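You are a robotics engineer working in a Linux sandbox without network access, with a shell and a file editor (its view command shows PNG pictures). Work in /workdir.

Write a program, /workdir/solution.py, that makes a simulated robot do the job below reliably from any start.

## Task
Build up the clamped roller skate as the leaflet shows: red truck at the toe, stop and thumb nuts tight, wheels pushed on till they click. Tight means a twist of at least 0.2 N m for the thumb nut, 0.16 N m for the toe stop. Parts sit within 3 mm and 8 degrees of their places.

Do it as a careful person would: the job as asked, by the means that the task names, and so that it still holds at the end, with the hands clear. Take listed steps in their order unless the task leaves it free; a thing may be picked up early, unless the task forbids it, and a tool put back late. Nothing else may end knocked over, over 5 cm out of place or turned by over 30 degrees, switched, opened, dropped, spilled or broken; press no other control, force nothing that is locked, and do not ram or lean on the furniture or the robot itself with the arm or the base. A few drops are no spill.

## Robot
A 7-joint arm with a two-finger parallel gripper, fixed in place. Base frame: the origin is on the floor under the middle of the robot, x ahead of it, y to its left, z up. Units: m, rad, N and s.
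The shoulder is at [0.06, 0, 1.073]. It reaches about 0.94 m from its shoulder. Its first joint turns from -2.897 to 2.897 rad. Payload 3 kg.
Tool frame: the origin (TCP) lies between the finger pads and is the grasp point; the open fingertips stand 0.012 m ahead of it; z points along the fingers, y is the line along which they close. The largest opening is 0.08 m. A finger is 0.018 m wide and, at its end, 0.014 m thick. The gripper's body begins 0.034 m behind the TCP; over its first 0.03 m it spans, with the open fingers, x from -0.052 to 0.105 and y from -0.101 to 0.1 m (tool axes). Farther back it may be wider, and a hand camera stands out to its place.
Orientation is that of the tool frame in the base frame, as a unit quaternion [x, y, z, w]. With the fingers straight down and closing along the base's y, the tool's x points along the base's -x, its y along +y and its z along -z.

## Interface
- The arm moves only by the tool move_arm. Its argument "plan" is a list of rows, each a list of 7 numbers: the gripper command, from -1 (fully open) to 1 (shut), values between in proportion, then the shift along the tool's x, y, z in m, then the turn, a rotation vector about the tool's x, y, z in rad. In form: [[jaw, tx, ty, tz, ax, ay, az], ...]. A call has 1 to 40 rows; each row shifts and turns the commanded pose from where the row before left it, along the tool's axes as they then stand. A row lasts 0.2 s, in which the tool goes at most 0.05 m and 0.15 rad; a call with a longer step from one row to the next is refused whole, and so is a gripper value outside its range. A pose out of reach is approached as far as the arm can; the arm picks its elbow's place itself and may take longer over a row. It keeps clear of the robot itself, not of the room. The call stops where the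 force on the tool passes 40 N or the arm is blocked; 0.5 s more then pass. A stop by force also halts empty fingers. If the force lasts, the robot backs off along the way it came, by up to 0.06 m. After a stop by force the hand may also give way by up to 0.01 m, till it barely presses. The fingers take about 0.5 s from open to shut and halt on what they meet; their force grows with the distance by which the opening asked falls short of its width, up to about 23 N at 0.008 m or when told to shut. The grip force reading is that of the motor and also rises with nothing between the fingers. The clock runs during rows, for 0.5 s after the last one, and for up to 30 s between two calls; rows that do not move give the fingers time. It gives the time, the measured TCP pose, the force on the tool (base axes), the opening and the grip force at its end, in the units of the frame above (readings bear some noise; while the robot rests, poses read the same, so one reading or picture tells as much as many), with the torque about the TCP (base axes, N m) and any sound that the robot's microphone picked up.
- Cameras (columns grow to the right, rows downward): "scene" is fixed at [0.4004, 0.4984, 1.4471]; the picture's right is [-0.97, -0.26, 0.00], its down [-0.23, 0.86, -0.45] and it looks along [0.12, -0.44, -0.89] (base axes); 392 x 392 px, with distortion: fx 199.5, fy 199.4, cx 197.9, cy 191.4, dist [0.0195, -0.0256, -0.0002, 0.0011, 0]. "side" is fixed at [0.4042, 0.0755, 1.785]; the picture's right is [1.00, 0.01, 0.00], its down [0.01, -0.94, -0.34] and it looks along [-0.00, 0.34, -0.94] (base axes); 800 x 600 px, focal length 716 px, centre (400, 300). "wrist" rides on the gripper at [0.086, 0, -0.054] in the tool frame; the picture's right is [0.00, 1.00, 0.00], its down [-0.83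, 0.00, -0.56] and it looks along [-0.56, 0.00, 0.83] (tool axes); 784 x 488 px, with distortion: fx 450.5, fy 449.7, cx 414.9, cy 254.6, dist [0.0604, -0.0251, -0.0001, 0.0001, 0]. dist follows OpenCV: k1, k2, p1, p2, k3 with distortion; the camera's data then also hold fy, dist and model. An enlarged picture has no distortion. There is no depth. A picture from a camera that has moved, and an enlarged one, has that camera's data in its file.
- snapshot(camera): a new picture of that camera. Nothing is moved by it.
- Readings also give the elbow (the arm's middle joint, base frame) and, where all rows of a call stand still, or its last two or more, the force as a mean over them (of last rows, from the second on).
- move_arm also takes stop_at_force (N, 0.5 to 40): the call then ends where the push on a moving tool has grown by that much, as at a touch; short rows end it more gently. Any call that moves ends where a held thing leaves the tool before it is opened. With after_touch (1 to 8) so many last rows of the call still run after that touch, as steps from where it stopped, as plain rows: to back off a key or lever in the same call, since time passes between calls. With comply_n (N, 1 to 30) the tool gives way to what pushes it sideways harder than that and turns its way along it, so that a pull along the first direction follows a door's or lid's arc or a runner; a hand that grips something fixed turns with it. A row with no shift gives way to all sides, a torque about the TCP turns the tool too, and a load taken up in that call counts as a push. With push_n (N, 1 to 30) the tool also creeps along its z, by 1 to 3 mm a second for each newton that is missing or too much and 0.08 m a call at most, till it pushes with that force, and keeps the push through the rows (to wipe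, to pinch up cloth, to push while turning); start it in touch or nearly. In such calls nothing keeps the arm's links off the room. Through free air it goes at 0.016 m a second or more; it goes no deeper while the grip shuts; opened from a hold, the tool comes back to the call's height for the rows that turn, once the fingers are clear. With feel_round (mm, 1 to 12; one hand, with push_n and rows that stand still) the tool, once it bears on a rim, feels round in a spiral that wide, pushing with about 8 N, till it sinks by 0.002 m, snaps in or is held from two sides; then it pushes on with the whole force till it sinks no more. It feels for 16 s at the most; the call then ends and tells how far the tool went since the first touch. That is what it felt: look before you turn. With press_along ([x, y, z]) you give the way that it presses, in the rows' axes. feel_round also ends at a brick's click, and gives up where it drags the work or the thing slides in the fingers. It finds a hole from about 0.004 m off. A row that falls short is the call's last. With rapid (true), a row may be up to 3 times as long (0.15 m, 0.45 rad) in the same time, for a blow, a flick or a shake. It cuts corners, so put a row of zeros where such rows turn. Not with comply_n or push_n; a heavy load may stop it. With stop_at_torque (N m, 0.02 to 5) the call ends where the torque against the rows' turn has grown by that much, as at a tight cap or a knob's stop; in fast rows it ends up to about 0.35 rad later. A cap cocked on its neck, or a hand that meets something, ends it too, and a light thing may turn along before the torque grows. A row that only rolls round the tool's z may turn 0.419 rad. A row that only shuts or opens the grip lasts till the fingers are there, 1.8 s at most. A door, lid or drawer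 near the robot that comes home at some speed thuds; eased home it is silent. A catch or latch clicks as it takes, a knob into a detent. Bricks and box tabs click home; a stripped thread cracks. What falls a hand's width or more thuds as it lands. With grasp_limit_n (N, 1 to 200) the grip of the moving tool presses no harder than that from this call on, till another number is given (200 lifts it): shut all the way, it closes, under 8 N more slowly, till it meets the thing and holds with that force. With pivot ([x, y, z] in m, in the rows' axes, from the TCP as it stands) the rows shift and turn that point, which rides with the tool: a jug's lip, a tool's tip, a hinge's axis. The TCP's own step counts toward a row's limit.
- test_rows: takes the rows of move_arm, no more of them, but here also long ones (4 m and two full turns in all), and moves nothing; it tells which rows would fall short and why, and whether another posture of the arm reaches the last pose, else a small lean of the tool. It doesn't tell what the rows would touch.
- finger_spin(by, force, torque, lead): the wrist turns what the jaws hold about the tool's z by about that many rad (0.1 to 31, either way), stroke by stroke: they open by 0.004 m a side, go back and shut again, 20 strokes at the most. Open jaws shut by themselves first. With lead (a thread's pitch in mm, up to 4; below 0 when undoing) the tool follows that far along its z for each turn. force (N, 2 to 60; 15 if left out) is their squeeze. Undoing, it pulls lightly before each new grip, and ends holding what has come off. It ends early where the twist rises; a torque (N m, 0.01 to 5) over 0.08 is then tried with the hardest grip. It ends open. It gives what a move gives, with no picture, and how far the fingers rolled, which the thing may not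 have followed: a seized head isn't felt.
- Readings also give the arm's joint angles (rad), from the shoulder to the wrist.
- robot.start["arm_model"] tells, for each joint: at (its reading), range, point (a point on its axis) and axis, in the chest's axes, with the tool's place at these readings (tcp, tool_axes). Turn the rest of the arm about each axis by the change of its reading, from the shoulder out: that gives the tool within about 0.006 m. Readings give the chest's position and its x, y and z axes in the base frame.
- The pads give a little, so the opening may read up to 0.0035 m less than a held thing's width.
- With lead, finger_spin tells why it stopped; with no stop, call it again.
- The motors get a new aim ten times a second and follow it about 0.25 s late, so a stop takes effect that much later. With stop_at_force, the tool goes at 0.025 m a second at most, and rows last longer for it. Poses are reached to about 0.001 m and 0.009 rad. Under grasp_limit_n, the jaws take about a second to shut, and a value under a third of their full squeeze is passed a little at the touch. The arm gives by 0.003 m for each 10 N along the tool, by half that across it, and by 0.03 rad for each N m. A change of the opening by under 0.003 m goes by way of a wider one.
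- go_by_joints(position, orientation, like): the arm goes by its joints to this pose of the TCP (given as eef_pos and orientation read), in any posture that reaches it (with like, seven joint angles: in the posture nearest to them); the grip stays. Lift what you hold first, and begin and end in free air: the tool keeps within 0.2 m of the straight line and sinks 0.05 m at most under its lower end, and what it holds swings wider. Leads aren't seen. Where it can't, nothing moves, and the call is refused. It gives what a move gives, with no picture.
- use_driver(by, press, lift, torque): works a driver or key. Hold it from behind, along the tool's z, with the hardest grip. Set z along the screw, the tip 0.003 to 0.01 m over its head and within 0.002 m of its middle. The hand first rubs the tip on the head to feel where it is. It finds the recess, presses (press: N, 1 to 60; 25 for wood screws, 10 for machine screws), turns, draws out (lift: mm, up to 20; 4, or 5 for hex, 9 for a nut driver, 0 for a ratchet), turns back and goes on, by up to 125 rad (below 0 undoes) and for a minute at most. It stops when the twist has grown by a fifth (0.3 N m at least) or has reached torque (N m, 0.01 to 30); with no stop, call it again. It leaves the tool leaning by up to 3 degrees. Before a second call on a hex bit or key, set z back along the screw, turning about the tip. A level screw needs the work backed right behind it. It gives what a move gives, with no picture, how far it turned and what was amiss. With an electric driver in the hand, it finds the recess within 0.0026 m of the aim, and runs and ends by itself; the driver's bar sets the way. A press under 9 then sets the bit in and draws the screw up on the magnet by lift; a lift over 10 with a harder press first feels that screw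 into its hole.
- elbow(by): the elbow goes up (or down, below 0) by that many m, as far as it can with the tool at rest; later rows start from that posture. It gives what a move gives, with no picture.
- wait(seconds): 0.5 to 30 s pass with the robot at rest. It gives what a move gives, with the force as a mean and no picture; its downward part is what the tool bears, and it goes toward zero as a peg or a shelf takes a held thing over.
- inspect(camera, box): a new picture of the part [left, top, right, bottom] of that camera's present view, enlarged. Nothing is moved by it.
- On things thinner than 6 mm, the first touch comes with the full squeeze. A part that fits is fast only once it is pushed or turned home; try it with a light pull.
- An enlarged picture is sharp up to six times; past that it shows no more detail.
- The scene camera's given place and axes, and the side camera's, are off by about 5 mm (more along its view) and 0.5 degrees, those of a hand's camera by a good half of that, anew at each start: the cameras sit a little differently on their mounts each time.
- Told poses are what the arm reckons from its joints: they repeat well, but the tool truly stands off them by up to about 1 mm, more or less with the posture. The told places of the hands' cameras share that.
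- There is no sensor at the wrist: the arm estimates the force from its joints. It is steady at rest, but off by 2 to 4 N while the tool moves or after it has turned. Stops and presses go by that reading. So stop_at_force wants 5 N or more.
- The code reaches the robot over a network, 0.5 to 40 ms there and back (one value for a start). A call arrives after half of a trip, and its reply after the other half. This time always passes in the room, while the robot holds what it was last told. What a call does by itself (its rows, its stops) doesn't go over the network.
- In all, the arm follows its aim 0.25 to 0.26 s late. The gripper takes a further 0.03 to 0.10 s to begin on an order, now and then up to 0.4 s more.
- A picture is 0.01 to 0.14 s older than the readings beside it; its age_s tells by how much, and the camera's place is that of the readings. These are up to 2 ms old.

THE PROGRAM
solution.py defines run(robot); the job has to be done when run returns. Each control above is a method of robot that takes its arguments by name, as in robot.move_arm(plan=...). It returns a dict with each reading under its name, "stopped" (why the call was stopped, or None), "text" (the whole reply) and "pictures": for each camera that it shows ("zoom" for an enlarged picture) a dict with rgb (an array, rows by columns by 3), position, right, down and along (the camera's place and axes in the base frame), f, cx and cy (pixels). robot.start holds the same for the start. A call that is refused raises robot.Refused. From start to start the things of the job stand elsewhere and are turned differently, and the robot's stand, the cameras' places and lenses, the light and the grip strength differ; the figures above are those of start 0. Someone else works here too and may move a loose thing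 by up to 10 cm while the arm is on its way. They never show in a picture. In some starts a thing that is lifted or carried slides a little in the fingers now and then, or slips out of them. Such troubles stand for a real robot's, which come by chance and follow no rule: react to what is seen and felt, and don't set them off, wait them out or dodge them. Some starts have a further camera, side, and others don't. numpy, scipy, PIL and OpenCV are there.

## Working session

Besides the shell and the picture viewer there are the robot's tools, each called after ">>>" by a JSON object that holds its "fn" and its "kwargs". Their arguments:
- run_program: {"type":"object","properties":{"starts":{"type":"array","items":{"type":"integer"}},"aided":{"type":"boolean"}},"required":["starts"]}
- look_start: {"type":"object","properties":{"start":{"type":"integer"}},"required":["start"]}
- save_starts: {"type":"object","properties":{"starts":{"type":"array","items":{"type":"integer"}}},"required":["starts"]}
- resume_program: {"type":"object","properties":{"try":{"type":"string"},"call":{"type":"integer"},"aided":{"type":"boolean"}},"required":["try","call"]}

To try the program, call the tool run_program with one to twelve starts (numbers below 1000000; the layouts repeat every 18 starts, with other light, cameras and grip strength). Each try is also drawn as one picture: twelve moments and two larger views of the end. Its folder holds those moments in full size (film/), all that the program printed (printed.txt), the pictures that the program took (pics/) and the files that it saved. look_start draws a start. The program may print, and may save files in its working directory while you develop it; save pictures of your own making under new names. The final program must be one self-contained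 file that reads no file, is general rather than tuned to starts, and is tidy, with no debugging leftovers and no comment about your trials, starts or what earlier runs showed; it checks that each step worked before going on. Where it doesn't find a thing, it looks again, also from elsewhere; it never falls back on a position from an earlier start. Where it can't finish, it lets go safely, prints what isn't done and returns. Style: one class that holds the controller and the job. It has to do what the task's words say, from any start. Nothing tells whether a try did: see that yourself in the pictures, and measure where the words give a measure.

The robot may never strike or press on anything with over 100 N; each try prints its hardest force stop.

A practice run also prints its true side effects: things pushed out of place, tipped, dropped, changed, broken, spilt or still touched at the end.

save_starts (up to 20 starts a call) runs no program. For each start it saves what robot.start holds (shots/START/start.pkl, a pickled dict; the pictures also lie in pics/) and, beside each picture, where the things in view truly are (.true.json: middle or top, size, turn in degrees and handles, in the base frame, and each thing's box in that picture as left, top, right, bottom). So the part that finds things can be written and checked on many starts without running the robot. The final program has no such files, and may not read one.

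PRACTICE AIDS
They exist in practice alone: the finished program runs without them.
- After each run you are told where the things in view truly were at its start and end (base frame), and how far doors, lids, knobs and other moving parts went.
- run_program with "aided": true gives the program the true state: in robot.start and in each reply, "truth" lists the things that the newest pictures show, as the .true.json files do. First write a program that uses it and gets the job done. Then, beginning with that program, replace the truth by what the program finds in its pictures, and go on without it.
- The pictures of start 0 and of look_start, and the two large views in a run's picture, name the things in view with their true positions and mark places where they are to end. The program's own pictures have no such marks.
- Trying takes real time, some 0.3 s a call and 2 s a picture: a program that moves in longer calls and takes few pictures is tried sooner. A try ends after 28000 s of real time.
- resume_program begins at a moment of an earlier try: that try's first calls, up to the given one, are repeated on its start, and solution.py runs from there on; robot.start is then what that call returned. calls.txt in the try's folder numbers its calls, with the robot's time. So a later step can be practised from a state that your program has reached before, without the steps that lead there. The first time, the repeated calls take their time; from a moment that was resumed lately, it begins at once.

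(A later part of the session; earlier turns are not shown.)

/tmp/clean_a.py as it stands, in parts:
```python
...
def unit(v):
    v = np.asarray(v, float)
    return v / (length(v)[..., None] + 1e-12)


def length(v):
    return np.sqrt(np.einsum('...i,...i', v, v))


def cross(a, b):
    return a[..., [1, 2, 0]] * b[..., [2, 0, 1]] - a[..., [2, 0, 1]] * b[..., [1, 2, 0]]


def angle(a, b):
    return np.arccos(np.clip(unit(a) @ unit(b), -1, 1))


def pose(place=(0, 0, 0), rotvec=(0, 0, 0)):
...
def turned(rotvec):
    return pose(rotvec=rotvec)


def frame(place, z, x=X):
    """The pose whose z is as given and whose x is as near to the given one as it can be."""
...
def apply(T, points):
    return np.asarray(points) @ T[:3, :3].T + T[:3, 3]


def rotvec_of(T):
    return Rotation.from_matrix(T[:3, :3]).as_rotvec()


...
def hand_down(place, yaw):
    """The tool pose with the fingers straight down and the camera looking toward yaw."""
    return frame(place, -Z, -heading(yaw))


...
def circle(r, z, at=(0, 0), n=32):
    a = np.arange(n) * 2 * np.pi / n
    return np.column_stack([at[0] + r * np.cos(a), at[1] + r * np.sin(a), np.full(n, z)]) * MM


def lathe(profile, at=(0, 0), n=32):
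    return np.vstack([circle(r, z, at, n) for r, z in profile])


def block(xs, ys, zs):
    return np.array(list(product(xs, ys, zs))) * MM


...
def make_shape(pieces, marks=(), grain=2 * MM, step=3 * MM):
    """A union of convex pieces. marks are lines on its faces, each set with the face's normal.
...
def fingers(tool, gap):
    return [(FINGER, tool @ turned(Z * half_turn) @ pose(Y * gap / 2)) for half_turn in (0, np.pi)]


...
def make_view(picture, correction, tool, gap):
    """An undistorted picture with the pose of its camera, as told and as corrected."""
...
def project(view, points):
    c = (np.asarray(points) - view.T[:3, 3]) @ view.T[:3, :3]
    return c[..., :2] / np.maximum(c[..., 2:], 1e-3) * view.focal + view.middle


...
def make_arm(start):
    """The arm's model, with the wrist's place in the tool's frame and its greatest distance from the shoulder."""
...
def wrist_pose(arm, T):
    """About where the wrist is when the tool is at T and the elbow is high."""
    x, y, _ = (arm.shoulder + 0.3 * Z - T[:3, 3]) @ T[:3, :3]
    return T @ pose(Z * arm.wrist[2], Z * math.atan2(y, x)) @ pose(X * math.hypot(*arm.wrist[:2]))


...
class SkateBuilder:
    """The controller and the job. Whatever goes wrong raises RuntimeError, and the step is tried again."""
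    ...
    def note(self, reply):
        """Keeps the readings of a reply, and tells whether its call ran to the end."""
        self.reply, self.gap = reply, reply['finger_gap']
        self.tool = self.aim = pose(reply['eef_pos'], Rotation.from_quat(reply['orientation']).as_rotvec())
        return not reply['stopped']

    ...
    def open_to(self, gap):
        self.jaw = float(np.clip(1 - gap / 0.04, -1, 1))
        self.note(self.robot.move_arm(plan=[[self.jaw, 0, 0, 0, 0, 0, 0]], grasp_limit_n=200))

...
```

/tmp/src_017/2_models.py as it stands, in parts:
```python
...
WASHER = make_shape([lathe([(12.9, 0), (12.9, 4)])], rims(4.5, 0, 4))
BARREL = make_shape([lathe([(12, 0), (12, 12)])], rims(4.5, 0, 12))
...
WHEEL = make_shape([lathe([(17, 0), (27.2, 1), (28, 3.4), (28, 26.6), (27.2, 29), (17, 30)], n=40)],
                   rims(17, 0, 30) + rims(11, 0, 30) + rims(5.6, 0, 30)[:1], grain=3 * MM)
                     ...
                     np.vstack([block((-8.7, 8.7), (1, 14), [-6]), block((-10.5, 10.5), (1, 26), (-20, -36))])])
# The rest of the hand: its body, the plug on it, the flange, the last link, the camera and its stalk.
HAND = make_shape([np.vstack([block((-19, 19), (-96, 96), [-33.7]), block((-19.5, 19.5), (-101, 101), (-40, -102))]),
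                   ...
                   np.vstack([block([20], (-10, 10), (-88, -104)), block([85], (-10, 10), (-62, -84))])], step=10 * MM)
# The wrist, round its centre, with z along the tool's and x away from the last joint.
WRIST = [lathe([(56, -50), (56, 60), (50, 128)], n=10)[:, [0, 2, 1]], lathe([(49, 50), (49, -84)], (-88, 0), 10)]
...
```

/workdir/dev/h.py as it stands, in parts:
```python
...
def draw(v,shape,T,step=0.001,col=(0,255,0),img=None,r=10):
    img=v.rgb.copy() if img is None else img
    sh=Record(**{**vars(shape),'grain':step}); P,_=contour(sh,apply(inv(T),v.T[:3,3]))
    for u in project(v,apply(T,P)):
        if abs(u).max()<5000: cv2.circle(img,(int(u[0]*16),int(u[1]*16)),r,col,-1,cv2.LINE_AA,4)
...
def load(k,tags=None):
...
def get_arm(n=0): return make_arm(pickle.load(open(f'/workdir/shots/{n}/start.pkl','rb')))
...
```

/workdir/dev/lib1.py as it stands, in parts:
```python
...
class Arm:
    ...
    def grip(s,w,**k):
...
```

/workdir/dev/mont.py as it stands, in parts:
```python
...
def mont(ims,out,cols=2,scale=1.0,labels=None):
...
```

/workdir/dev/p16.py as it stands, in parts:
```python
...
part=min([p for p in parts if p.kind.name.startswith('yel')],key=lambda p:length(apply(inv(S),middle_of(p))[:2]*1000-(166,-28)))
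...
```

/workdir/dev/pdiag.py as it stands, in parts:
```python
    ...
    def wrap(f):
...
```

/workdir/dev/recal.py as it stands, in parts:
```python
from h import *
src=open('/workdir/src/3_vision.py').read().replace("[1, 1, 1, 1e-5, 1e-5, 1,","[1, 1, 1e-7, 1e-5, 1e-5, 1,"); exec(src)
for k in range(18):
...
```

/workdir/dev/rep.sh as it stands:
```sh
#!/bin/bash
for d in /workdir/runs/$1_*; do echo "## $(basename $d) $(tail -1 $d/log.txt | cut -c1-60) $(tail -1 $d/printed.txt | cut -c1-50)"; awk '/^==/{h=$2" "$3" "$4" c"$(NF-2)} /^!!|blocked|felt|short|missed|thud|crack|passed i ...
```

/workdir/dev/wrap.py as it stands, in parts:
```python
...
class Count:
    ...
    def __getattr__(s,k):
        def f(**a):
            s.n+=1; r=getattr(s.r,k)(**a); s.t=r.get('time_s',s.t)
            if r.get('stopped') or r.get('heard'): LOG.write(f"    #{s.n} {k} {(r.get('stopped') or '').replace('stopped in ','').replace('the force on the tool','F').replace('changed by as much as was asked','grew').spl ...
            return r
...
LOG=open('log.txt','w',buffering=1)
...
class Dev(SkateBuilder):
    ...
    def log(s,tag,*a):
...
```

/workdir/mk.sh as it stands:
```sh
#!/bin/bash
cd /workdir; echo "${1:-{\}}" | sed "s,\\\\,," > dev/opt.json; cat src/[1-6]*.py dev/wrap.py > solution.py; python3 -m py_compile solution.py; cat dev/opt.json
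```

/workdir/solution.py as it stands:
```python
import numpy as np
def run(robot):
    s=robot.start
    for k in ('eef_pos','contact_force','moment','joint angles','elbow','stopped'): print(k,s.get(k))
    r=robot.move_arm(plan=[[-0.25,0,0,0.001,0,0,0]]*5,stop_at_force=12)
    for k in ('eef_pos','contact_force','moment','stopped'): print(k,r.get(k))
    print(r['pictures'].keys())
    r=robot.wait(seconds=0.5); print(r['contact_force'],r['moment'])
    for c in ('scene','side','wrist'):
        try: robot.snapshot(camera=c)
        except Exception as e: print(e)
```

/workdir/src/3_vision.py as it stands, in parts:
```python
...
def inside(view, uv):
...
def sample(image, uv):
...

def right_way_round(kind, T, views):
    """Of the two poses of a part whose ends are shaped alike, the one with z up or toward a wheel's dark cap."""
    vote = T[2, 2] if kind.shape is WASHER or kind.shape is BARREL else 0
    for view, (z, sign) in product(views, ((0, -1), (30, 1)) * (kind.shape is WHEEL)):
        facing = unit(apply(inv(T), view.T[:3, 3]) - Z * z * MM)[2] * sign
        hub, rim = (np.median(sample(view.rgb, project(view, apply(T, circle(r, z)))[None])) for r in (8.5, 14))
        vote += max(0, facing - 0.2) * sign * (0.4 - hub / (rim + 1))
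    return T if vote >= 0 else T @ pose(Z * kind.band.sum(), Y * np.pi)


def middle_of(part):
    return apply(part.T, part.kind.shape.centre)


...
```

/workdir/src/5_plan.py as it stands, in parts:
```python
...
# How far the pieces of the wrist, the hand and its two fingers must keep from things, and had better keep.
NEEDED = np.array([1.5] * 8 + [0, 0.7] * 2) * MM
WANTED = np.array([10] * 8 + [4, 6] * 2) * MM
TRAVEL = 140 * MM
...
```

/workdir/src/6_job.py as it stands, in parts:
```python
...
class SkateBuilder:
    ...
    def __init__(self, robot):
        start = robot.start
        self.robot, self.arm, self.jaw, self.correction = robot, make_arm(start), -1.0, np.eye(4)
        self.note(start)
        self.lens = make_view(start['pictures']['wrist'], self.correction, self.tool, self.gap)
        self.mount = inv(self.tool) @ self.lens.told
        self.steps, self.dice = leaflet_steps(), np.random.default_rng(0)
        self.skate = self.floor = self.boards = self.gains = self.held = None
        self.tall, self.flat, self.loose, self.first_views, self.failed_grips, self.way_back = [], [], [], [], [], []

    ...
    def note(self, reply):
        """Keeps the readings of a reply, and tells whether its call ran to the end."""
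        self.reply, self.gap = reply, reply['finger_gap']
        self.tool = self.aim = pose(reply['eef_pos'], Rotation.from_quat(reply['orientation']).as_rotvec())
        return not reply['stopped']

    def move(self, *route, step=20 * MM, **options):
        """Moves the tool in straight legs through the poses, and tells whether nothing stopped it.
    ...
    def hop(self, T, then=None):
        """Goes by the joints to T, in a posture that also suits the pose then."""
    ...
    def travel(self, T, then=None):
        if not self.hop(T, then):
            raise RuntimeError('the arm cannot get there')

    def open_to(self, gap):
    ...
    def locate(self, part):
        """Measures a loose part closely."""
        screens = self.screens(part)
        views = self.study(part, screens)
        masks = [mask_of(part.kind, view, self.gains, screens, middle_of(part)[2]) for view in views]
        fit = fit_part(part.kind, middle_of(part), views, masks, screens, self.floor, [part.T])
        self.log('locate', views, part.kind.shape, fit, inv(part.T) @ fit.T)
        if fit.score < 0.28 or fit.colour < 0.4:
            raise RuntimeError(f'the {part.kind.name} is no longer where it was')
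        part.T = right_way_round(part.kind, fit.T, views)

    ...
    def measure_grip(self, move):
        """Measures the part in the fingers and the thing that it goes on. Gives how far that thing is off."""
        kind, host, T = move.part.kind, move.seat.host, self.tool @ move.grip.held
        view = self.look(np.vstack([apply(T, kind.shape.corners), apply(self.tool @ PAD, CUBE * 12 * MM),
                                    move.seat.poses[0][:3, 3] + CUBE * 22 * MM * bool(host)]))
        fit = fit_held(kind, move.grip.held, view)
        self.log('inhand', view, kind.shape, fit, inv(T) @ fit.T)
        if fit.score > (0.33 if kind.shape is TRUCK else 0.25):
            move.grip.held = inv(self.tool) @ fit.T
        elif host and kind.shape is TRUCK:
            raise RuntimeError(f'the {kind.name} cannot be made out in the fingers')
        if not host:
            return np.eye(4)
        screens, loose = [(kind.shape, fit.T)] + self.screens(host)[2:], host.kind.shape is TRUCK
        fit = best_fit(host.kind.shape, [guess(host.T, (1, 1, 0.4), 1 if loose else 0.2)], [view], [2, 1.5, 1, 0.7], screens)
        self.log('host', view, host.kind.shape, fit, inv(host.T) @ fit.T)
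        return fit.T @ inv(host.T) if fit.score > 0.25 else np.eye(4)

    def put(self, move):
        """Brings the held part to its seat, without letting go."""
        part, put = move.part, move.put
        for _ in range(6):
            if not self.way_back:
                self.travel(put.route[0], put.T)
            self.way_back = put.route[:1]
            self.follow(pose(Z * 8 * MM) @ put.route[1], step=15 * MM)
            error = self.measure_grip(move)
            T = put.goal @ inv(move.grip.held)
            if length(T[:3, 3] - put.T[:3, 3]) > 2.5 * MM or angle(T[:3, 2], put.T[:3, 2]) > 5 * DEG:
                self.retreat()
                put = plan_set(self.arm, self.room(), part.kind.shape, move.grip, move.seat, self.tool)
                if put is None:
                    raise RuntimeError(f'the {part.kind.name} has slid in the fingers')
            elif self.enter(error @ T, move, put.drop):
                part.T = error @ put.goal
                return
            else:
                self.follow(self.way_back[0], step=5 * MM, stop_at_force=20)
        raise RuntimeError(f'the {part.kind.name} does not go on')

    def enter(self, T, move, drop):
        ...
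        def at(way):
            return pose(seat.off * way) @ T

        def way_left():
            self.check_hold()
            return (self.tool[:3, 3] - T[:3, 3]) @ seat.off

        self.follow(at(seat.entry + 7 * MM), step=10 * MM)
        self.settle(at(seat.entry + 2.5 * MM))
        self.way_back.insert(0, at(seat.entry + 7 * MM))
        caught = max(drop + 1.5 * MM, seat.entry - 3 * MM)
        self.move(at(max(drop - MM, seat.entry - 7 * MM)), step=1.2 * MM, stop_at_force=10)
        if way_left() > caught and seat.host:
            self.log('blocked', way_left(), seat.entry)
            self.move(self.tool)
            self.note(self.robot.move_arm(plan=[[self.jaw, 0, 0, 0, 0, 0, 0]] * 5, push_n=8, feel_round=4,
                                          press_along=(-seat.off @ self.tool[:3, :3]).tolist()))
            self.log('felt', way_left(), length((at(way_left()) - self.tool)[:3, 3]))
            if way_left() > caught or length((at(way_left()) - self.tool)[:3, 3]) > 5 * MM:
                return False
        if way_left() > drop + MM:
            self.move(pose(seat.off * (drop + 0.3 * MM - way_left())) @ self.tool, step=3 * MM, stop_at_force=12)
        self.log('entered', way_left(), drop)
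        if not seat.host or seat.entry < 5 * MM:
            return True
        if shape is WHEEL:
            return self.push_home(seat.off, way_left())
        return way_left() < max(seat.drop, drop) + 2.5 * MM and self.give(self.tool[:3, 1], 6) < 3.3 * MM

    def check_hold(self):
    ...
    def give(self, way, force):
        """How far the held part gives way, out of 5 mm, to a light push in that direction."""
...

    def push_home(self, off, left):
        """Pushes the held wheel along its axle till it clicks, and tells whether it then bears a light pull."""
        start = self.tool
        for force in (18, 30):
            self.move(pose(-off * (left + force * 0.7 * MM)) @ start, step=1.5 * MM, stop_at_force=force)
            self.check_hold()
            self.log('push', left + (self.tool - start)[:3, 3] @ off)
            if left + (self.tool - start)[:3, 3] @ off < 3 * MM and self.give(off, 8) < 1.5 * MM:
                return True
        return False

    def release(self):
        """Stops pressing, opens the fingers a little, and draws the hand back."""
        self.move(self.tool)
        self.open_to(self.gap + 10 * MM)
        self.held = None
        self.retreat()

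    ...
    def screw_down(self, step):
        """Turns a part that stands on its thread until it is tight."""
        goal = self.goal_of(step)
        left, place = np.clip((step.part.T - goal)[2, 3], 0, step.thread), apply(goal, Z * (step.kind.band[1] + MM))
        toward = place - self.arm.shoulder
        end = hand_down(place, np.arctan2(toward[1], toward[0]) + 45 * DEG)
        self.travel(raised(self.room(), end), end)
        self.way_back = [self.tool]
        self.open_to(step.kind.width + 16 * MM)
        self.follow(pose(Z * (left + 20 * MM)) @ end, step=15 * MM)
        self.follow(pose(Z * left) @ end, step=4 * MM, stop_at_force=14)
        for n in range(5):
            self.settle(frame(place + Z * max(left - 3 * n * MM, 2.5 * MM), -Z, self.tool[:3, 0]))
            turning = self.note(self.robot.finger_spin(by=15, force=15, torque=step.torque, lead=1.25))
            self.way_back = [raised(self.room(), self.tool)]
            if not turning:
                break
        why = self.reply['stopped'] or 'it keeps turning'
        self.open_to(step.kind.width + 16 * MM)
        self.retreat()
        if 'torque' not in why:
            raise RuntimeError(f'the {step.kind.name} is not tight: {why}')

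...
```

View /tmp/a.jpg

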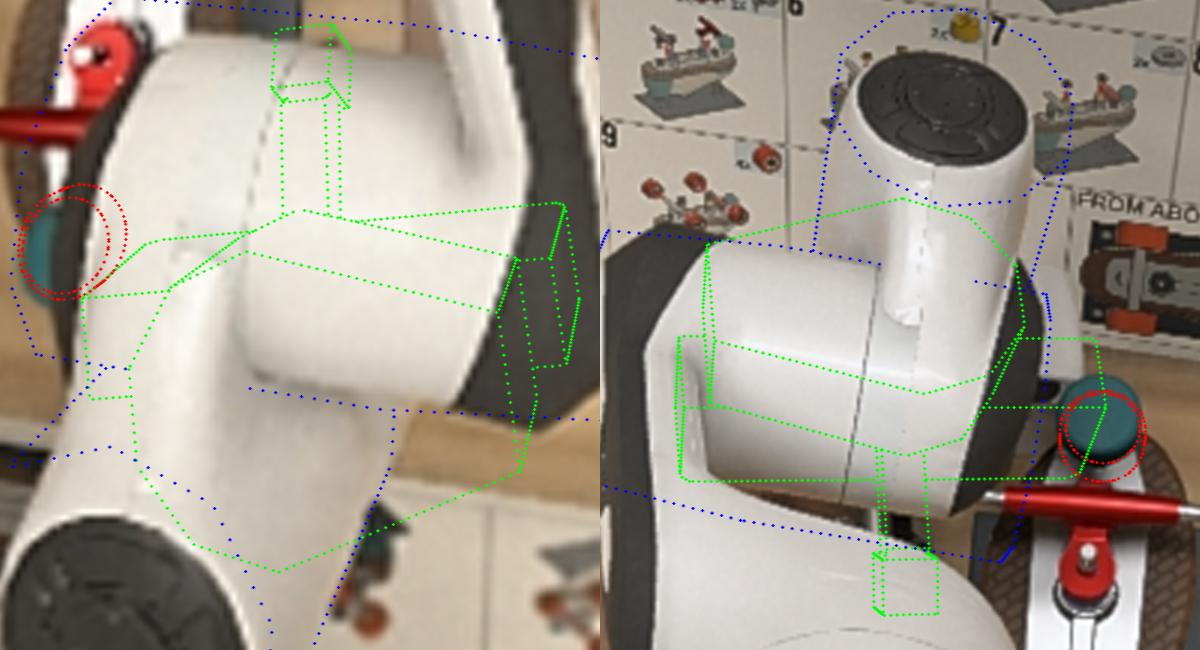

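```bash
cd /workdir; cat src/[1-6]*.py > solution.py; cat >> solution.py <<'E'

import pickle
def run(robot):
    J=SkateBuilder(robot); out=[]
    cam=robot.start['pictures']['side']; eye=np.array(cam['position'])
    P=np.array([.42,.33,1.22]); view=unit(P-eye)
    z=unit(np.cross(view,np.cross([.6,.6,0],view)))
    J.open_to(.03)
    for roll in (0,90,180,270,45,315):
        T=frame(P+z*.1,z,-view)@turned(Z*roll*DEG)
        ok=J.hop(T)
        if not ok:
            try: ok=J.note(robot.go_by_joints(position=T[:3,3].tolist(),orientation=Rotation.from_matrix(T[:3,:3]).as_quat().tolist()))
            except Exception as e: print(e)
        print(roll,ok)
        if not ok: continue
        v=make_view(cam,np.eye(4),J.tool,J.gap); u=project(v,P)
        p=robot.inspect(camera='side',box=[int(x) for x in (max(0,u[0]-220),max(0,u[1]-220),min(800,u[0]+220),min(600,u[1]+220))])['pictures']['zoom']
        out.append((dict(p),J.tool,J.gap))
    pickle.dump(out,open('h.pkl','wb'))
E
```

```text
(no output)
```

>>> {"fn": "run_program", "kwargs": {"starts": [0]}}

```text
start 0: the program ran to its end; ended at 2 s after 7 calls; force stops 0; side effects: none; picture: runs/021_start0/film.png
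truly, at the start (base frame, m): cushion washer middle [0.4, 0.502, 0.76], turned -45.0 degrees; blue barrel cushion middle [0.369, 0.269, 0.746], turned 153.0 degrees; silver skate truck middle [0.485, 0.531, 0.757], turned 54.0 degrees; yellow cone cushion middle [0.439, 0.668, 0.752], turned -169.0 degrees; cushion washer middle [0.361, 0.541, 0.76], turned -45.0 degrees; cushion washer middle [0.638, 0.304, 0.76], turned -60.0 degrees; blue barrel cushion middle [0.698, 0.381, 0.752], turned -86.0 degrees; red skate truck middle [0.731, 0.295, 0.771], turned -60.0 degrees; yellow cone cushion middle [0.394, 0.217, 0.746], turned -32.0 degrees; cushion washer middle [0.666, 0.257, 0.76], turned -60.0 degrees; thumb nut middle [0.182, 0.555, 0.748], turned -36.0 degrees; skate wheel middle [0.23, 0.466, 0.776], turned 45.0 degrees; skate wheel middle [0.286, 0.409, 0.776], turned 45.0 degrees; thumb nut middle [0.621, 0.114, 0.753], turned 31.0 degrees; skate wheel middle [0.519, 0.218, 0.776], turned 30.0 degrees; skate wheel middle [0.56, 0.149, 0.776], turned 30.0 degrees
truly, at the end (base frame, m): cushion washer middle [0.4, 0.502, 0.76], turned -45.0 degrees; blue barrel cushion middle [0.369, 0.269, 0.746], turned 153.0 degrees; silver skate truck middle [0.485, 0.531, 0.757], turned 54.0 degrees; yellow cone cushion middle [0.439, 0.668, 0.752], turned -169.0 degrees; cushion washer middle [0.361, 0.541, 0.76], turned -45.0 degrees; cushion washer middle [0.638, 0.304, 0.76], turned -60.0 degrees; blue barrel cushion middle [0.698, 0.381, 0.752], turned -86.0 degrees; red skate truck middle [0.731, 0.295, 0.771], turned -60.0 degrees; yellow cone cushion middle [0.394, 0.217, 0.746], turned -32.0 degrees; cushion washer middle [0.666, 0.257, 0.76], turned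 -60.0 degrees; thumb nut middle [0.182, 0.555, 0.748], turned -36.0 degrees; skate wheel middle [0.23, 0.466, 0.776], turned 45.0 degrees; skate wheel middle [0.286, 0.409, 0.776], turned 45.0 degrees; thumb nut middle [0.621, 0.114, 0.753], turned 31.0 degrees; skate wheel middle [0.519, 0.218, 0.776], turned 30.0 degrees; skate wheel middle [0.56, 0.149, 0.776], turned 30.0 degrees
it found no way there; nothing moved
0 False
it found no way there; nothing moved
90 False
it found no way there; nothing moved
180 False
it found no way there; nothing moved
270 False
it found no way there; nothing moved
45 False
it found no way there; nothing moved
315 False
```

```bash
cd /workdir; cat src/[1-6]*.py > solution.py; cat >> solution.py <<'E'

import pickle
def run(robot):
    J=SkateBuilder(robot); out=[]
    cam=robot.start['pictures']['scene']; eye=np.array(cam['position'])
    P=np.array([.50,.17,1.22]); view=unit(P-eye)
    z=unit(np.cross(view,np.cross(-Z,view)))
    J.open_to(.03)
    for roll in (0,90,180,270,45,135):
        T=frame(P+z*.1,z,-view)@turned(Z*roll*DEG)
        ok=J.hop(T)
        if not ok:
            try: ok=J.note(robot.go_by_joints(position=T[:3,3].tolist(),orientation=Rotation.from_matrix(T[:3,:3]).as_quat().tolist()))
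            except Exception as e: print(e)
        print(roll,ok)
        if not ok: continue
        v=make_view(cam,np.eye(4),J.tool,J.gap); u=project(v,P)
        p=robot.inspect(camera='scene',box=[int(x) for x in (max(0,u[0]-90),max(0,u[1]-90),min(392,u[0]+90),min(392,u[1]+90))])['pictures']['zoom']
        out.append((dict(p),J.tool,J.gap))
    pickle.dump(out,open('h.pkl','wb'))
E
cat > dev/ov2.py <<'E'
from h import *
arm=get_arm(0); ims=[]
for p,T,gap in pickle.load(open(sys.argv[1]+'/h.pkl','rb')):
    v=make_view(p,np.eye(4),T,gap); im=draw(v,HAND,T,.003,r=18); im=draw(v,make_shape(WRIST),wrist_pose(arm,T),.004,(0,0,255),im,18)
    for s,F in fingers(T,gap): im=draw(v,s,F,.003,(255,0,0),im,14)
    ims.append(cv2.resize(im,(600,600*im.shape[0]//im.shape[1]),interpolation=cv2.INTER_AREA))
mont(ims,'/tmp/a.jpg',3)
E
```

```text
(no output)
```

>>> {"fn": "run_program", "kwargs": {"starts": [0]}}

```text
start 0: the program ran to its end; ended at 27 s after 13 calls; force stops 0; side effects: none; picture: runs/022_start0/film.png
truly, at the start (base frame, m): cushion washer middle [0.4, 0.502, 0.76], turned -45.0 degrees; blue barrel cushion middle [0.369, 0.269, 0.746], turned 153.0 degrees; silver skate truck middle [0.485, 0.531, 0.757], turned 54.0 degrees; yellow cone cushion middle [0.439, 0.668, 0.752], turned -169.0 degrees; cushion washer middle [0.361, 0.541, 0.76], turned -45.0 degrees; cushion washer middle [0.638, 0.304, 0.76], turned -60.0 degrees; blue barrel cushion middle [0.698, 0.381, 0.752], turned -86.0 degrees; red skate truck middle [0.731, 0.295, 0.771], turned -60.0 degrees; yellow cone cushion middle [0.394, 0.217, 0.746], turned -32.0 degrees; cushion washer middle [0.666, 0.257, 0.76], turned -60.0 degrees; thumb nut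 middle [0.182, 0.555, 0.748], turned -36.0 degrees; skate wheel middle [0.23, 0.466, 0.776], turned 45.0 degrees; skate wheel middle [0.286, 0.409, 0.776], turned 45.0 degrees; thumb nut middle [0.621, 0.114, 0.753], turned 31.0 degrees; skate wheel middle [0.519, 0.218, 0.776], turned 30.0 degrees; skate wheel middle [0.56, 0.149, 0.776], turned 30.0 degrees
truly, at the end (base frame, m): cushion washer middle [0.4, 0.502, 0.76], turned -45.0 degrees; blue barrel cushion middle [0.369, 0.269, 0.746], turned 153.0 degrees; silver skate truck middle [0.485, 0.531, 0.757], turned 54.0 degrees; yellow cone cushion middle [0.439, 0.668, 0.752], turned -169.0 degrees; cushion washer middle [0.361, 0.541, 0.76], turned -45.0 degrees; cushion washer middle [0.638, 0.304, 0.76], turned -60.0 degrees; blue barrel cushion middle [0.698, 0.381, 0.752], turned -86.0 degrees; red skate truck middle [0.731, 0.295, 0.771], turned -60.0 degrees; yellow cone cushion middle [0.394, 0.217, 0.746], turned -32.0 degrees; cushion washer middle [0.666, 0.257, 0.76], turned -60.0 degrees; thumb nut middle [0.182, 0.555, 0.748], turned -36.0 degrees; skate wheel middle [0.23, 0.466, 0.776], turned 45.0 degrees; skate wheel middle [0.286, 0.409, 0.776], turned 45.0 degrees; thumb nut middle [0.621, 0.114, 0.753], turned 31.0 degrees; skate wheel middle [0.519, 0.218, 0.776], turned 30.0 degrees; skate wheel middle [0.56, 0.149, 0.776], turned 30.0 degrees
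0 True
90 True
180 True
270 True
45 True
135 True
```

```bash
cd /workdir; python3 dev/ov2.py runs/022_start0
```

```text
(no output)
```

View /tmp/a.jpg

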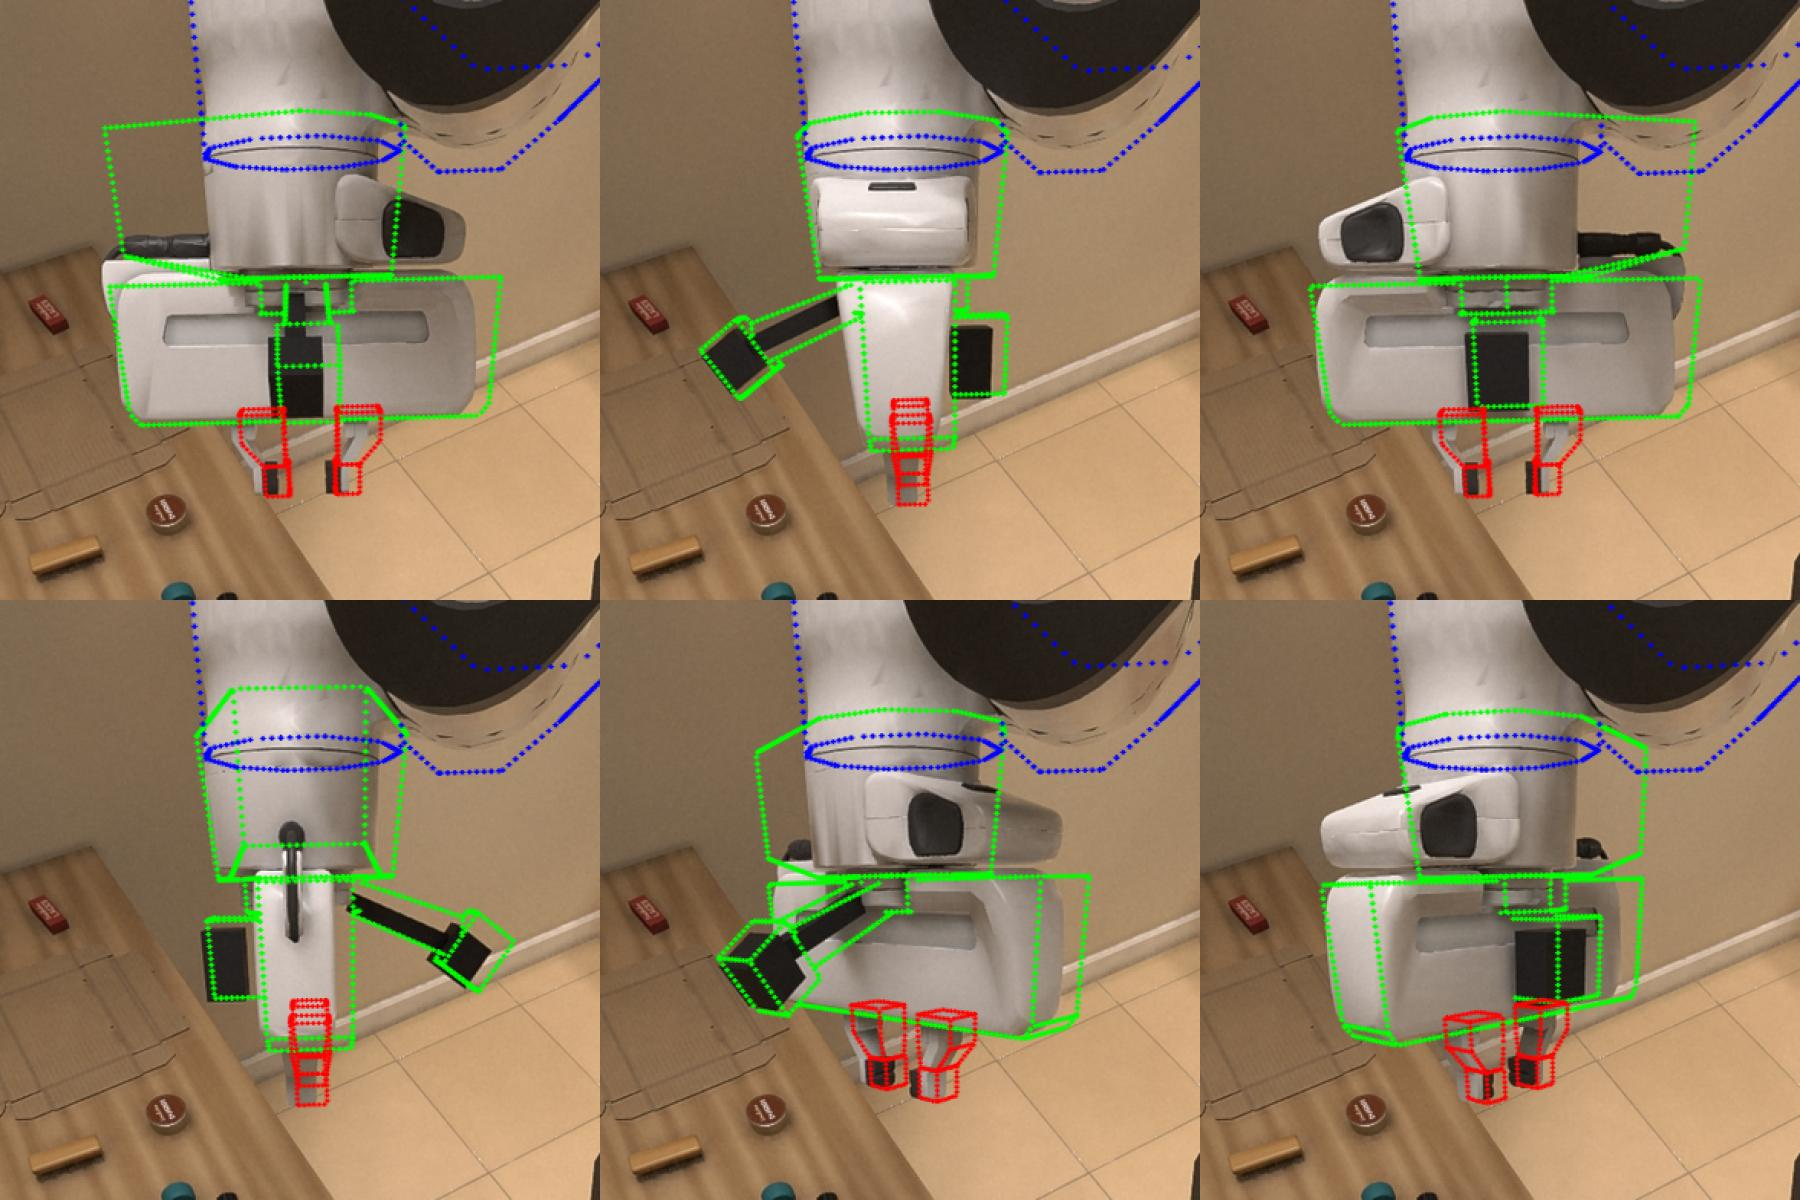

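```bash
cd /workdir; python3 - <<'E'
import re
def sub(f,a,b):
    s=open(f).read(); assert s.count(a)==1,(f,a,s.count(a)); open(f,'w').write(s.replace(a,b))
M,V,P,J='src/2_models.py','src/3_vision.py','src/5_plan.py','src/6_job.py'
s=open(M).read(); a=s.index('# The rest of the hand'); b=s.index('# The wrist, round')
s=s[:a]+'''# The rest of the hand: its body, the box on it, its cable, the flange, the last link, the camera and its stalk.
HAND = make_shape([np.vstack([block((-19, 19), (-96, 96), [-33.7]), block((-19.5, 19.5), (-101, 101), [-40]),
                              block((-22, 22), (-101, 101), [-102])]),
                   block((-53, -19), (-17, 17), (-46.5, -85)), block((-6, 6), (44, 101), (-102, -124)),
                   lathe([(33, -88), (33, -104)], n=8),
                   np.vstack([lathe([(47, -104), (49, -165)], n=10), block((-39, 39), [-45], (-104, -152)),
                              block((-33, 33), [-89], (-105, -134))]),
                   apply(pose(np.array([86, 0, -54]) * MM, -Y * 34 * DEG), block((-13, 13), (-13, 13), (0.5, -30))),
                   np.vstack([block([20], (-10, 10), (-88, -104)), block([85], (-10, 10), (-62, -84))])], step=10 * MM)
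'''+s[b:]; open(M,'w').write(s)
sub(P,"[1.5] * 8","[1.5] * 9"); sub(P,"[10] * 8","[10] * 9")
s=open(V).read(); a=s.index('def right_way_round'); b=s.index('def middle_of')
s=s[:a]+'''def right_way_round(kind, T, views, before):
    """Of the two poses of a part whose ends are shaped alike, the one with z up or toward a wheel's
    dark cap. Where the views do not show a wheel's faces well, it is taken to point as in the pose before."""
    vote = T[2, 2] if kind.shape is WASHER or kind.shape is BARREL else 0.02 * T[:3, 2] @ before[:3, 2] * (kind.shape is WHEEL)
    for view, (z, sign) in product(views, ((0, -1), (30, 1)) * (kind.shape is WHEEL)):
        facing = unit(apply(inv(T), view.T[:3, 3]) - Z * z * MM)[2] * sign
        hub, rim = (project(view, apply(T, circle(r, z))) for r in (8.5, 14))
        if facing > 0.3 and inside(view, rim).mean() > 0.6:
            vote += (facing - 0.3) * sign * (0.4 - np.median(sample(view.rgb, hub[None])) / (np.median(sample(view.rgb, rim[None])) + 1))
    return T if vote >= 0 else T @ pose(Z * kind.band.sum(), Y * np.pi)


'''+s[b:]; open(V,'w').write(s)
sub(J,"right_way_round(part.kind, fit.T, views)","right_way_round(part.kind, fit.T, views, part.T)")
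sub(J,"            move.grip.held = inv(self.tool) @ fit.T\n","            move.grip.held = inv(self.tool) @ (right_way_round(kind, fit.T, [view], T) if kind.shape is WHEEL else fit.T)\n")
sub(J,"angle(T[:3, 2], put.T[:3, 2]) > 5 * DEG:","length(rotvec_of(inv(T) @ put.T)) > 7 * DEG:")
sub(J,"""        self.robot, self.arm, self.jaw, self.correction = robot, make_arm(start), -1.0, np.eye(4)
""","""        self.robot, self.arm, self.jaw, self.correction, self.clicked = robot, make_arm(start), -1.0, np.eye(4), False
""")
sub(J,"""        self.reply, self.gap = reply, reply['finger_gap']
""","""        self.reply, self.gap, heard = reply, reply['finger_gap'], reply.get('heard') or ''
        self.clicked = 'snap' in heard or self.clicked and 'pop' not in heard
""")
sub(J,"""        if not self.hop(T, then):
            raise RuntimeError('the arm cannot get there')
""",'''        """Goes to T, if need be by way of an upright pose higher up."""
        if self.hop(T, then):
            return
        for share in (0.5, 0.9, 0.1):
            place = T[:3, 3] * share + self.tool[:3, 3] * (1 - share)
            x, y, _ = place - self.arm.shoulder
            if self.hop(hand_down(place - 0.15 * np.array([x, y, -0.5]), math.atan2(y, x))) and self.hop(T, then):
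                return
        raise RuntimeError('the arm cannot get there')
''')
sub(J,"""        self.way_back.insert(0, at(seat.entry + 7 * MM))
""","""        self.way_back.insert(0, at(seat.entry + 7 * MM))
        self.clicked = False
""")
sub(J,"        if way_left() > drop + MM:\n","        if way_left() > drop + MM or MM < drop - way_left() and drop > 0:\n")
s=open(J).read(); a=s.index('    def push_home'); b=s.index('    def release')
s=s[:a]+'''    def push_home(self, off, left):
        """Pushes the held wheel along its axle, and tells whether it has clicked, or else bears a light pull."""
        start = self.tool
        for force in (18, 30):
            self.move(pose(-off * (left + force * 0.7 * MM)) @ start, step=1.5 * MM, stop_at_force=force)
            self.check_hold()
            home = left + (self.tool - start)[:3, 3] @ off < 3 * MM
            self.log('push', left + (self.tool - start)[:3, 3] @ off, self.clicked)
            if home and self.clicked:
                return True
        return home and self.give(off, 6) < 1.5 * MM

'''+s[b:]; open(J,'w').write(s)
sub(J,"for n in range(5):\n            self.settle","for n in range(8):\n            self.settle")
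sub('dev/wrap.py',"            s.n+=1; r=getattr(s.r,k)(**a); s.t","""            try: r=getattr(s.r,k)(**a)
            except s.Refused as e: LOG.write(f'    refused after #{s.n} {k} {str(e)[:60]}\\n'); raise
            s.n+=1; s.t""")
E
sed -i 's/|park\//|park|refused|pop\//' dev/rep.sh; cat dev/ptest.py; cat dev/p16.py
```

```text
from surv import *
arm=get_arm()
def scene(k):
    D=load(k,['none']); S=D.S; L,R,F=FU[k]
    fixed=[(BOOT,S),(SKATE,S),(BASE,S),(BOARD,L),(BOARD,R),(STOP_HOLDER,R),(LEAFLET,F)]
    parts=[Record(kind=KINDS[n],T=T) for n,T in pickle.load(open(f'/workdir/dev/surv{k}.pkl','rb'))]
    return D,S,fixed,parts
def desc(pl): return f'c{pl.cost:.1f}({pl.put.cost:.1f}) lean {angle(pl.T[:3,2],-Z)/DEG:.0f}/{angle(pl.put.T[:3,2],-Z)/DEG:.0f} {pl.values.round().astype(int).tolist()} gap{pl.gaps[:2].min()*1000:.1f}/{pl.gaps[2:8].min()*1000:.1f}/{pl.gaps[8:].min()*1000:.1f} n{len(pl.route)} drop{pl.put.drop*1000:.0f}'
for k in eval(sys.argv[1]):
    D,S,fixed,parts=scene(k); floor=S[2,3]+TABLE*MM; done=[]
    pins=[S@pose(X*e*KINGPIN*MM,Z*np.pi*(e<0)) for e in (1,-1)]
    steps=[('toe stop',make_seat(S@pose(np.array([BOSS,0,BOSS_TOP-3])*MM),3*MM,1))]
    for n,h,drop in (('washer',10.3,35),('blue cushion',14.3,30),('truck',26.3,0),('yellow cushion',33.3,12),('washer',45.3,5),('thumb nut',57.8,0)):
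        for i,p in enumerate(pins): steps.append((('red truck','silver truck')[i] if n=='truck' else n,make_seat(p@pose(Z*h*MM),(PIN_TOP-h)*MM,1,drop=drop*MM,free=n!='truck')))
    for p in pins:
        for s in (1,-1): steps.append(('wheel',make_seat(p@frame(np.array([27,40*s,44.3])*MM,Y*s),21*MM,1)))
    out=f'{k}:'; t0=time.time(); H=hand_down(S[:3,3],np.arctan2(S[1,0],S[0,0])); places=[apply(B,np.array([-42,y,0])*MM) for B in FU[k][:2] for y in (-40,0,40)]
    for n,seat in steps:
        res=[]
        for part in [p for p in parts if p.kind.name==n]:
            if n in ('washer','blue cushion') and part.T[2,2]<0: part.T=part.T@pose(Z*part.kind.band.sum(),Y*np.pi)
            others=[(p.kind.shape,p.T) for p in parts if p is not part]
            room=make_room(fixed+done+others,floor,S[2,3]+TRAVEL,[middle_of(part),seat.poses[0][:3,3]]); t=time.time()
            res.append((part,plan_move(arm,room,part,seat,H,[],14),time.time()-t))
            if res[-1][1]: break
        part,pl,t=res[-1]; parts=[p for p in parts if p is not part]
        ps=(apply(inv(S),middle_of(part))*1000).round().astype(int).tolist()
        if not pl or pl.cost>4 or t>4 or len(sys.argv)>2: out+=f'\n   {n} at {ps} tilt {angle(part.T[:3,2],Z)/DEG:.0f} {desc(pl) if pl else "NONE"} {t:.1f}s'
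        if not pl or pl.cost>4:
            for tag,dn in (('now',done),('early',[])):
                room=make_room(fixed+dn+others,floor,S[2,3]+TRAVEL,[middle_of(part),*places]); t=time.time()
                pk=next(filter(None,(plan_move(arm,room,part,s,H,[],pl.cost-1 if pl else 14) for s in resting_seats(part,places))),None)
                if pk or not pl: out+=f'\n        park {tag} {desc(pk) if pk else "NONE"} {time.time()-t:.1f}s'
        done.append((part.kind.shape,seat.poses[0]@pose(-Z*.008*(n in('thumb nut','toe stop')))))
    print(out,f'[{time.time()-t0:.0f}s]',flush=True)
from pdiag import *
k=16; D,S,fixed,parts=scene(k); floor=S[2,3]+TABLE*MM
part=min([p for p in parts if p.kind.name.startswith('yel')],key=lambda p:length(apply(inv(S),middle_of(p))[:2]*1000-(166,-28)))
room=make_room(fixed+[(p.kind.shape,p.T) for p in parts if p is not part],floor,S[2,3]+TRAVEL,[middle_of(part)])
print('robot dir',unit(apply(inv(S),arm.shoulder)-apply(inv(S),middle_of(part))),length(arm.shoulder-middle_of(part)))
dice=np.random.default_rng(int(sys.argv[1])); R=[]
def ev(v,maxroll):
    spin,pitch,lift,side,slide,roll=v
    g=grip_across(part.kind,spin,pitch,lift,side); T=part.T@inv(g.held)@pose(Y*slide*MM,X*roll*DEG)
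    gap=min(.08,g.width+2*(4+abs(slide))*MM); gaps=arm_gaps(arm,room,T,hand_between(g.width,gap))
    return -(gaps-NEEDED).min()*1000+max(0,g.cost-2)+max(0,abs(slide)-24)+max(0,abs(roll)-maxroll)+.1*stretch_cost(arm,T),gaps,T
for maxroll in (0,10):
  R=[]
  for trial in range(30):
    v=np.array([dice.uniform(0,360),dice.uniform(-50,50),6,0,dice.uniform(-24,24),0]); c,g,T=ev(v,maxroll)
    for i in range(400):
        w=v+dice.normal(0,1,6)*[15,10,2,2,8,3*(maxroll>0)]*(dice.random(6)<.5)*.993**i; cc,gg,TT=ev(w,maxroll)
        if cc<c: v,c,g,T=w,cc,gg,TT
    R.append((c,v,g,T))
  for c,v,g,T in sorted(R,key=lambda r:r[0])[:5]: print(maxroll,round(c,1),v.round(),(g*1000).round(0),'x',(inv(S)@T)[:3,0].round(2),'z',(inv(S)@T)[:3,2].round(2),round(stretch_cost(arm,T),1))
```

```bash
cd /workdir; (python3 dev/ptest.py "range(0,9)" > /tmp/pt0.txt 2>&1 &  python3 dev/ptest.py "range(9,18)" > /tmp/pt1.txt 2>&1; wait); cat /tmp/pt0.txt /tmp/pt1.txt | cut -c1-170
```

```text
Traceback (most recent call last):
  File "/workdir/dev/ptest.py", line 24, in <module>
    res.append((part,plan_move(arm,room,part,seat,H,[],14),time.time()-t))
                     ~~~~~~~~~^^^^^^^^^^^^^^^^^^^^^^^^^^^^
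  File "/workdir/src/5_plan.py", line 235, in plan_move
    return cheapest([move for move in options if move.T[2, 2] < -0.45], (gauge, 800), (in_reach, 200), (improve, 30),
  File "/workdir/src/5_plan.py", line 99, in cheapest
    option.cost = stages[stage][0](option)
                  ~~~~~~~~~~~~~~~~^^^^^^^^
  File "/workdir/src/5_plan.py", line 227, in find_route
    way = way_up(gaps_at, pose(part.lead) @ move.T, move.top[2, 3])
                               ^^^^^^^^^
AttributeError: 'types.SimpleNamespace' object has no attribute 'lead'
Traceback (most recent call last):
  File "/workdir/dev/ptest.py", line 24, in <module>
    res.append((part,plan_move(arm,room,part,seat,H,[],14),time.time()-t))
                     ~~~~~~~~~^^^^^^^^^^^^^^^^^^^^^^^^^^^^
  File "/workdir/src/5_plan.py", line 235, in plan_move
    return cheapest([move for move in options if move.T[2, 2] < -0.45], (gauge, 800), (in_reach, 200), (improve, 30),
  File "/workdir/src/5_plan.py", line 99, in cheapest
    option.cost = stages[stage][0](option)
                  ~~~~~~~~~~~~~~~~^^^^^^^^
  File "/workdir/src/5_plan.py", line 227, in find_route
    way = way_up(gaps_at, pose(part.lead) @ move.T, move.top[2, 3])
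                               ^^^^^^^^^
AttributeError: 'types.SimpleNamespace' object has no attribute 'lead'
```

```bash
cd /workdir; sed -i 's/Record(kind=KINDS\[n\],T=T)/make_part(KINDS[n],T)/; s/gaps\[2:8\]/gaps[2:9]/; s/gaps\[8:\]/gaps[9:]/' dev/ptest.py; (python3 dev/ptest.py "range(0,9)" > /tmp/pt0.txt 2>&1 &  python3 dev/ptest.py "range(9,18)" > /tmp/pt1.txt 2>&1; wait); cat /tmp/pt0.txt /tmp/pt1.txt | cut -c1-170
```

```text
0: [11s]
1:
   yellow cushion at [-117, 71, -119] tilt 33 c5.0(0.3) lean 18/16 [87, 16, 9, 1, 5, 2] gap10.0/3.3/1.8 n13 drop0 2.8s [16s]
2:
   blue cushion at [74, 62, -116] tilt 3 c6.4(0.6) lean 32/31 [178, 31, 6, 6, 6, -7] gap10.0/1.9/2.3 n7 drop0 2.5s [15s]
3:
   blue cushion at [-12, -58, -116] tilt 7 c6.9(0.5) lean 34/30 [175, 30, 9, 5, 6, 0] gap10.0/1.4/1.4 n6 drop0 2.7s
   silver truck at [106, 88, -113] tilt 30 c5.5(2.0) lean 37/62 [90, 25, 6, 25, 59, 7, 0] gap10.0/3.1/1.4 n13 drop0 1.7s
        park now c1.2(0.1) lean 7/12 [90, 0, 5, -27, 37, 7, 0] gap10.0/10.0/4.3 n15 drop0 0.6s
        park early c1.2(0.1) lean 7/12 [90, 0, 5, -27, 37, 7, 0] gap10.0/10.0/4.3 n9 drop0 0.6s [20s]
4:
   yellow cushion at [3, 62, -115] tilt 2 c7.9(0.8) lean 32/30 [255, 30, 8, 5, 8, 10] gap10.0/1.6/0.3 n10 drop8 4.3s [23s]
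5: [9s]
6: [9s]
7: [9s]
8: [8s]
9: [9s]
10: [8s]
11:
   toe stop at [54, -344, -114] tilt 175 NONE 3.1s
        park now c2.9(2.1) lean 25/61 [138, -151, -5, 0, 8, 0] gap10.0/8.9/3.1 n3 drop1 1.2s
        park early c2.9(2.1) lean 25/61 [138, -151, -5, 0, 8, 0] gap10.0/8.9/3.1 n3 drop1 1.4s [13s]
12: [10s]
13: [8s]
14: [7s]
15:
   yellow cushion at [167, -65, -124] tilt 0 NONE 15.3s
        park now NONE 18.3s
        park early c2.8(0.1) lean 1/1 [9, 1, 8, 0, 7, 0] gap3.5/4.6/3.7 n7 drop0 1.0s [57s]
16:
   yellow cushion at [166, -28, -124] tilt 0 NONE 0.7s
        park now NONE 1.2s
        park early NONE 1.2s [12s]
17:
   yellow cushion at [-74, 57, -115] tilt 1 c5.4(1.5) lean 51/51 [223, -51, 13, -1, 6, 0] gap10.0/4.0/2.4 n11 drop6 4.5s [17s]
```

```bash
cd /workdir; cat dev/pdiag.py | head -20; timeout 550 python3 dev/p16.py 0
```

```text
from surv import *
arm=get_arm()
def scene(k):
    D=load(k,['none']); S=D.S; L,R,F=FU[k]
    fixed=[(BOOT,S),(SKATE,S),(BASE,S),(BOARD,L),(BOARD,R),(STOP_HOLDER,R),(LEAFLET,F)]
    parts=[Record(kind=KINDS[n],T=T) for n,T in pickle.load(open(f'/workdir/dev/surv{k}.pkl','rb'))]
    return D,S,fixed,parts
old=cheapest
def cheapest(options,*stages,bound=np.inf):
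    log={}
    def wrap(f):
        def g(o):
            c=f(o); log.setdefault(f.__name__,[]).append(c); return c
        return g
    r=old(options,*[(wrap(f),n) for f,n in stages],bound=bound)
    if len(stages)>2 or (r is None and VERB): print('    ',{k:(len(v),int(np.isfinite(v).sum()),round(float(min(v)),1)) for k,v in log.items()})
    return r
import h; h.cheapest=cheapest
ow,orr=way_up,reachable
def wu(g,T,top):
robot dir [-0.882  0.295  0.368] 0.8909847207715889
0 11.2 [-32. -54.   2.  -9.  24.   0.] [ 10.  10.  -9.  -7.  10.  10.  10.  -6.  -2.  -7. -10.  -6.   4.] x [-0.05 -0.59  0.8 ] z [-0.05 -0.8  -0.59] 7.2
0 11.6 [327. -60.   8.  -6.  24.   0.] [  5.  10.  -9.  -9.  10.  10.  10.  -7.  -2.  -6. -10.  -0.   9.] x [-0.03 -0.5   0.87] z [-0.04 -0.86 -0.5 ] 7.0
0 12.5 [329. -56.   8.  -6.  24.   0.] [ 10.  10. -10.  -4.  10.  10.  10.  -5.  -2.  -6. -10.  -0.  10.] x [-0.05 -0.56  0.83] z [-0.07 -0.82 -0.56] 14.2
0 14.1 [154.  38.   5.   9. -24.   0.] [ 10.  10. -11.  -4.  10.   8.  -8. -11.   9.  -4.  10.  -8. -10.] x [ 0.14  0.78 -0.61] z [-0.1 -0.6 -0.8] 19.4
0 17.6 [152.  43.  10.   2. -24.   0.] [ 10.  10. -15.  -5.  10.   7.  -7. -15.   5.   1.  10.  -6. -10.] x [ 0.11  0.73 -0.67] z [-0.1  -0.67 -0.74] 14.2
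10 9.2 [164.  33.   6.   8. -19.  -8.] [10. 10. -7. -6. 10.  8. -7. -3. 10. -1. 10. -8. -6.] x [ 0.29  0.79 -0.54] z [-0.05 -0.55 -0.83] 10.5
10 9.4 [162.  34.   5.  10. -21.  -6.] [10. 10. -7. -6. 10.  8. -6. -5. 10. -2. 10. -8. -7.] x [ 0.26  0.79 -0.55] z [-0.06 -0.56 -0.83] 8.8
10 9.7 [-11. -29.   7.  -6.  24.  10.] [10. 10. -5. 10. 10.  3. -5. -5. -8. -9. -7.  1. 10.] x [-0.38 -0.79  0.48] z [-0.04 -0.51 -0.86] 1.9
10 11.0 [159.  37.   6.   8. -24.  -6.] [ 10.  10.  -9.  -8.  10.   6.  -7.  -9.  10.  -1.  10.  -8. -10.] x [ 0.21  0.77 -0.6 ] z [-0.05 -0.6  -0.8 ] 2.1
10 11.5 [329. -59.   8.  -5.  24.   2.] [  7.  10. -10.  -8.  10.  10.  10.  -8.  -3.  -6. -10.   0.  10.] x [-0.05 -0.52  0.85] z [-0.03 -0.85 -0.53] 4.4
```

```bash
cd /workdir; ./mk.sh; grep -n "clicked" src/6_job.py | head; ls runs | tail -3
```

```text
{}
40:        self.robot, self.arm, self.jaw, self.correction, self.clicked = robot, make_arm(start), -1.0, np.eye(4), False
53:        self.clicked = 'snap' in heard or self.clicked and 'pop' not in heard
352:        self.clicked = False
388:        """Pushes the held wheel along its axle, and tells whether it has clicked, or else bears a light pull."""
394:            self.log('push', left + (self.tool - start)[:3, 3] @ off, self.clicked)
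395:            if home and self.clicked:
020_start3600
021_start0
022_start0
```

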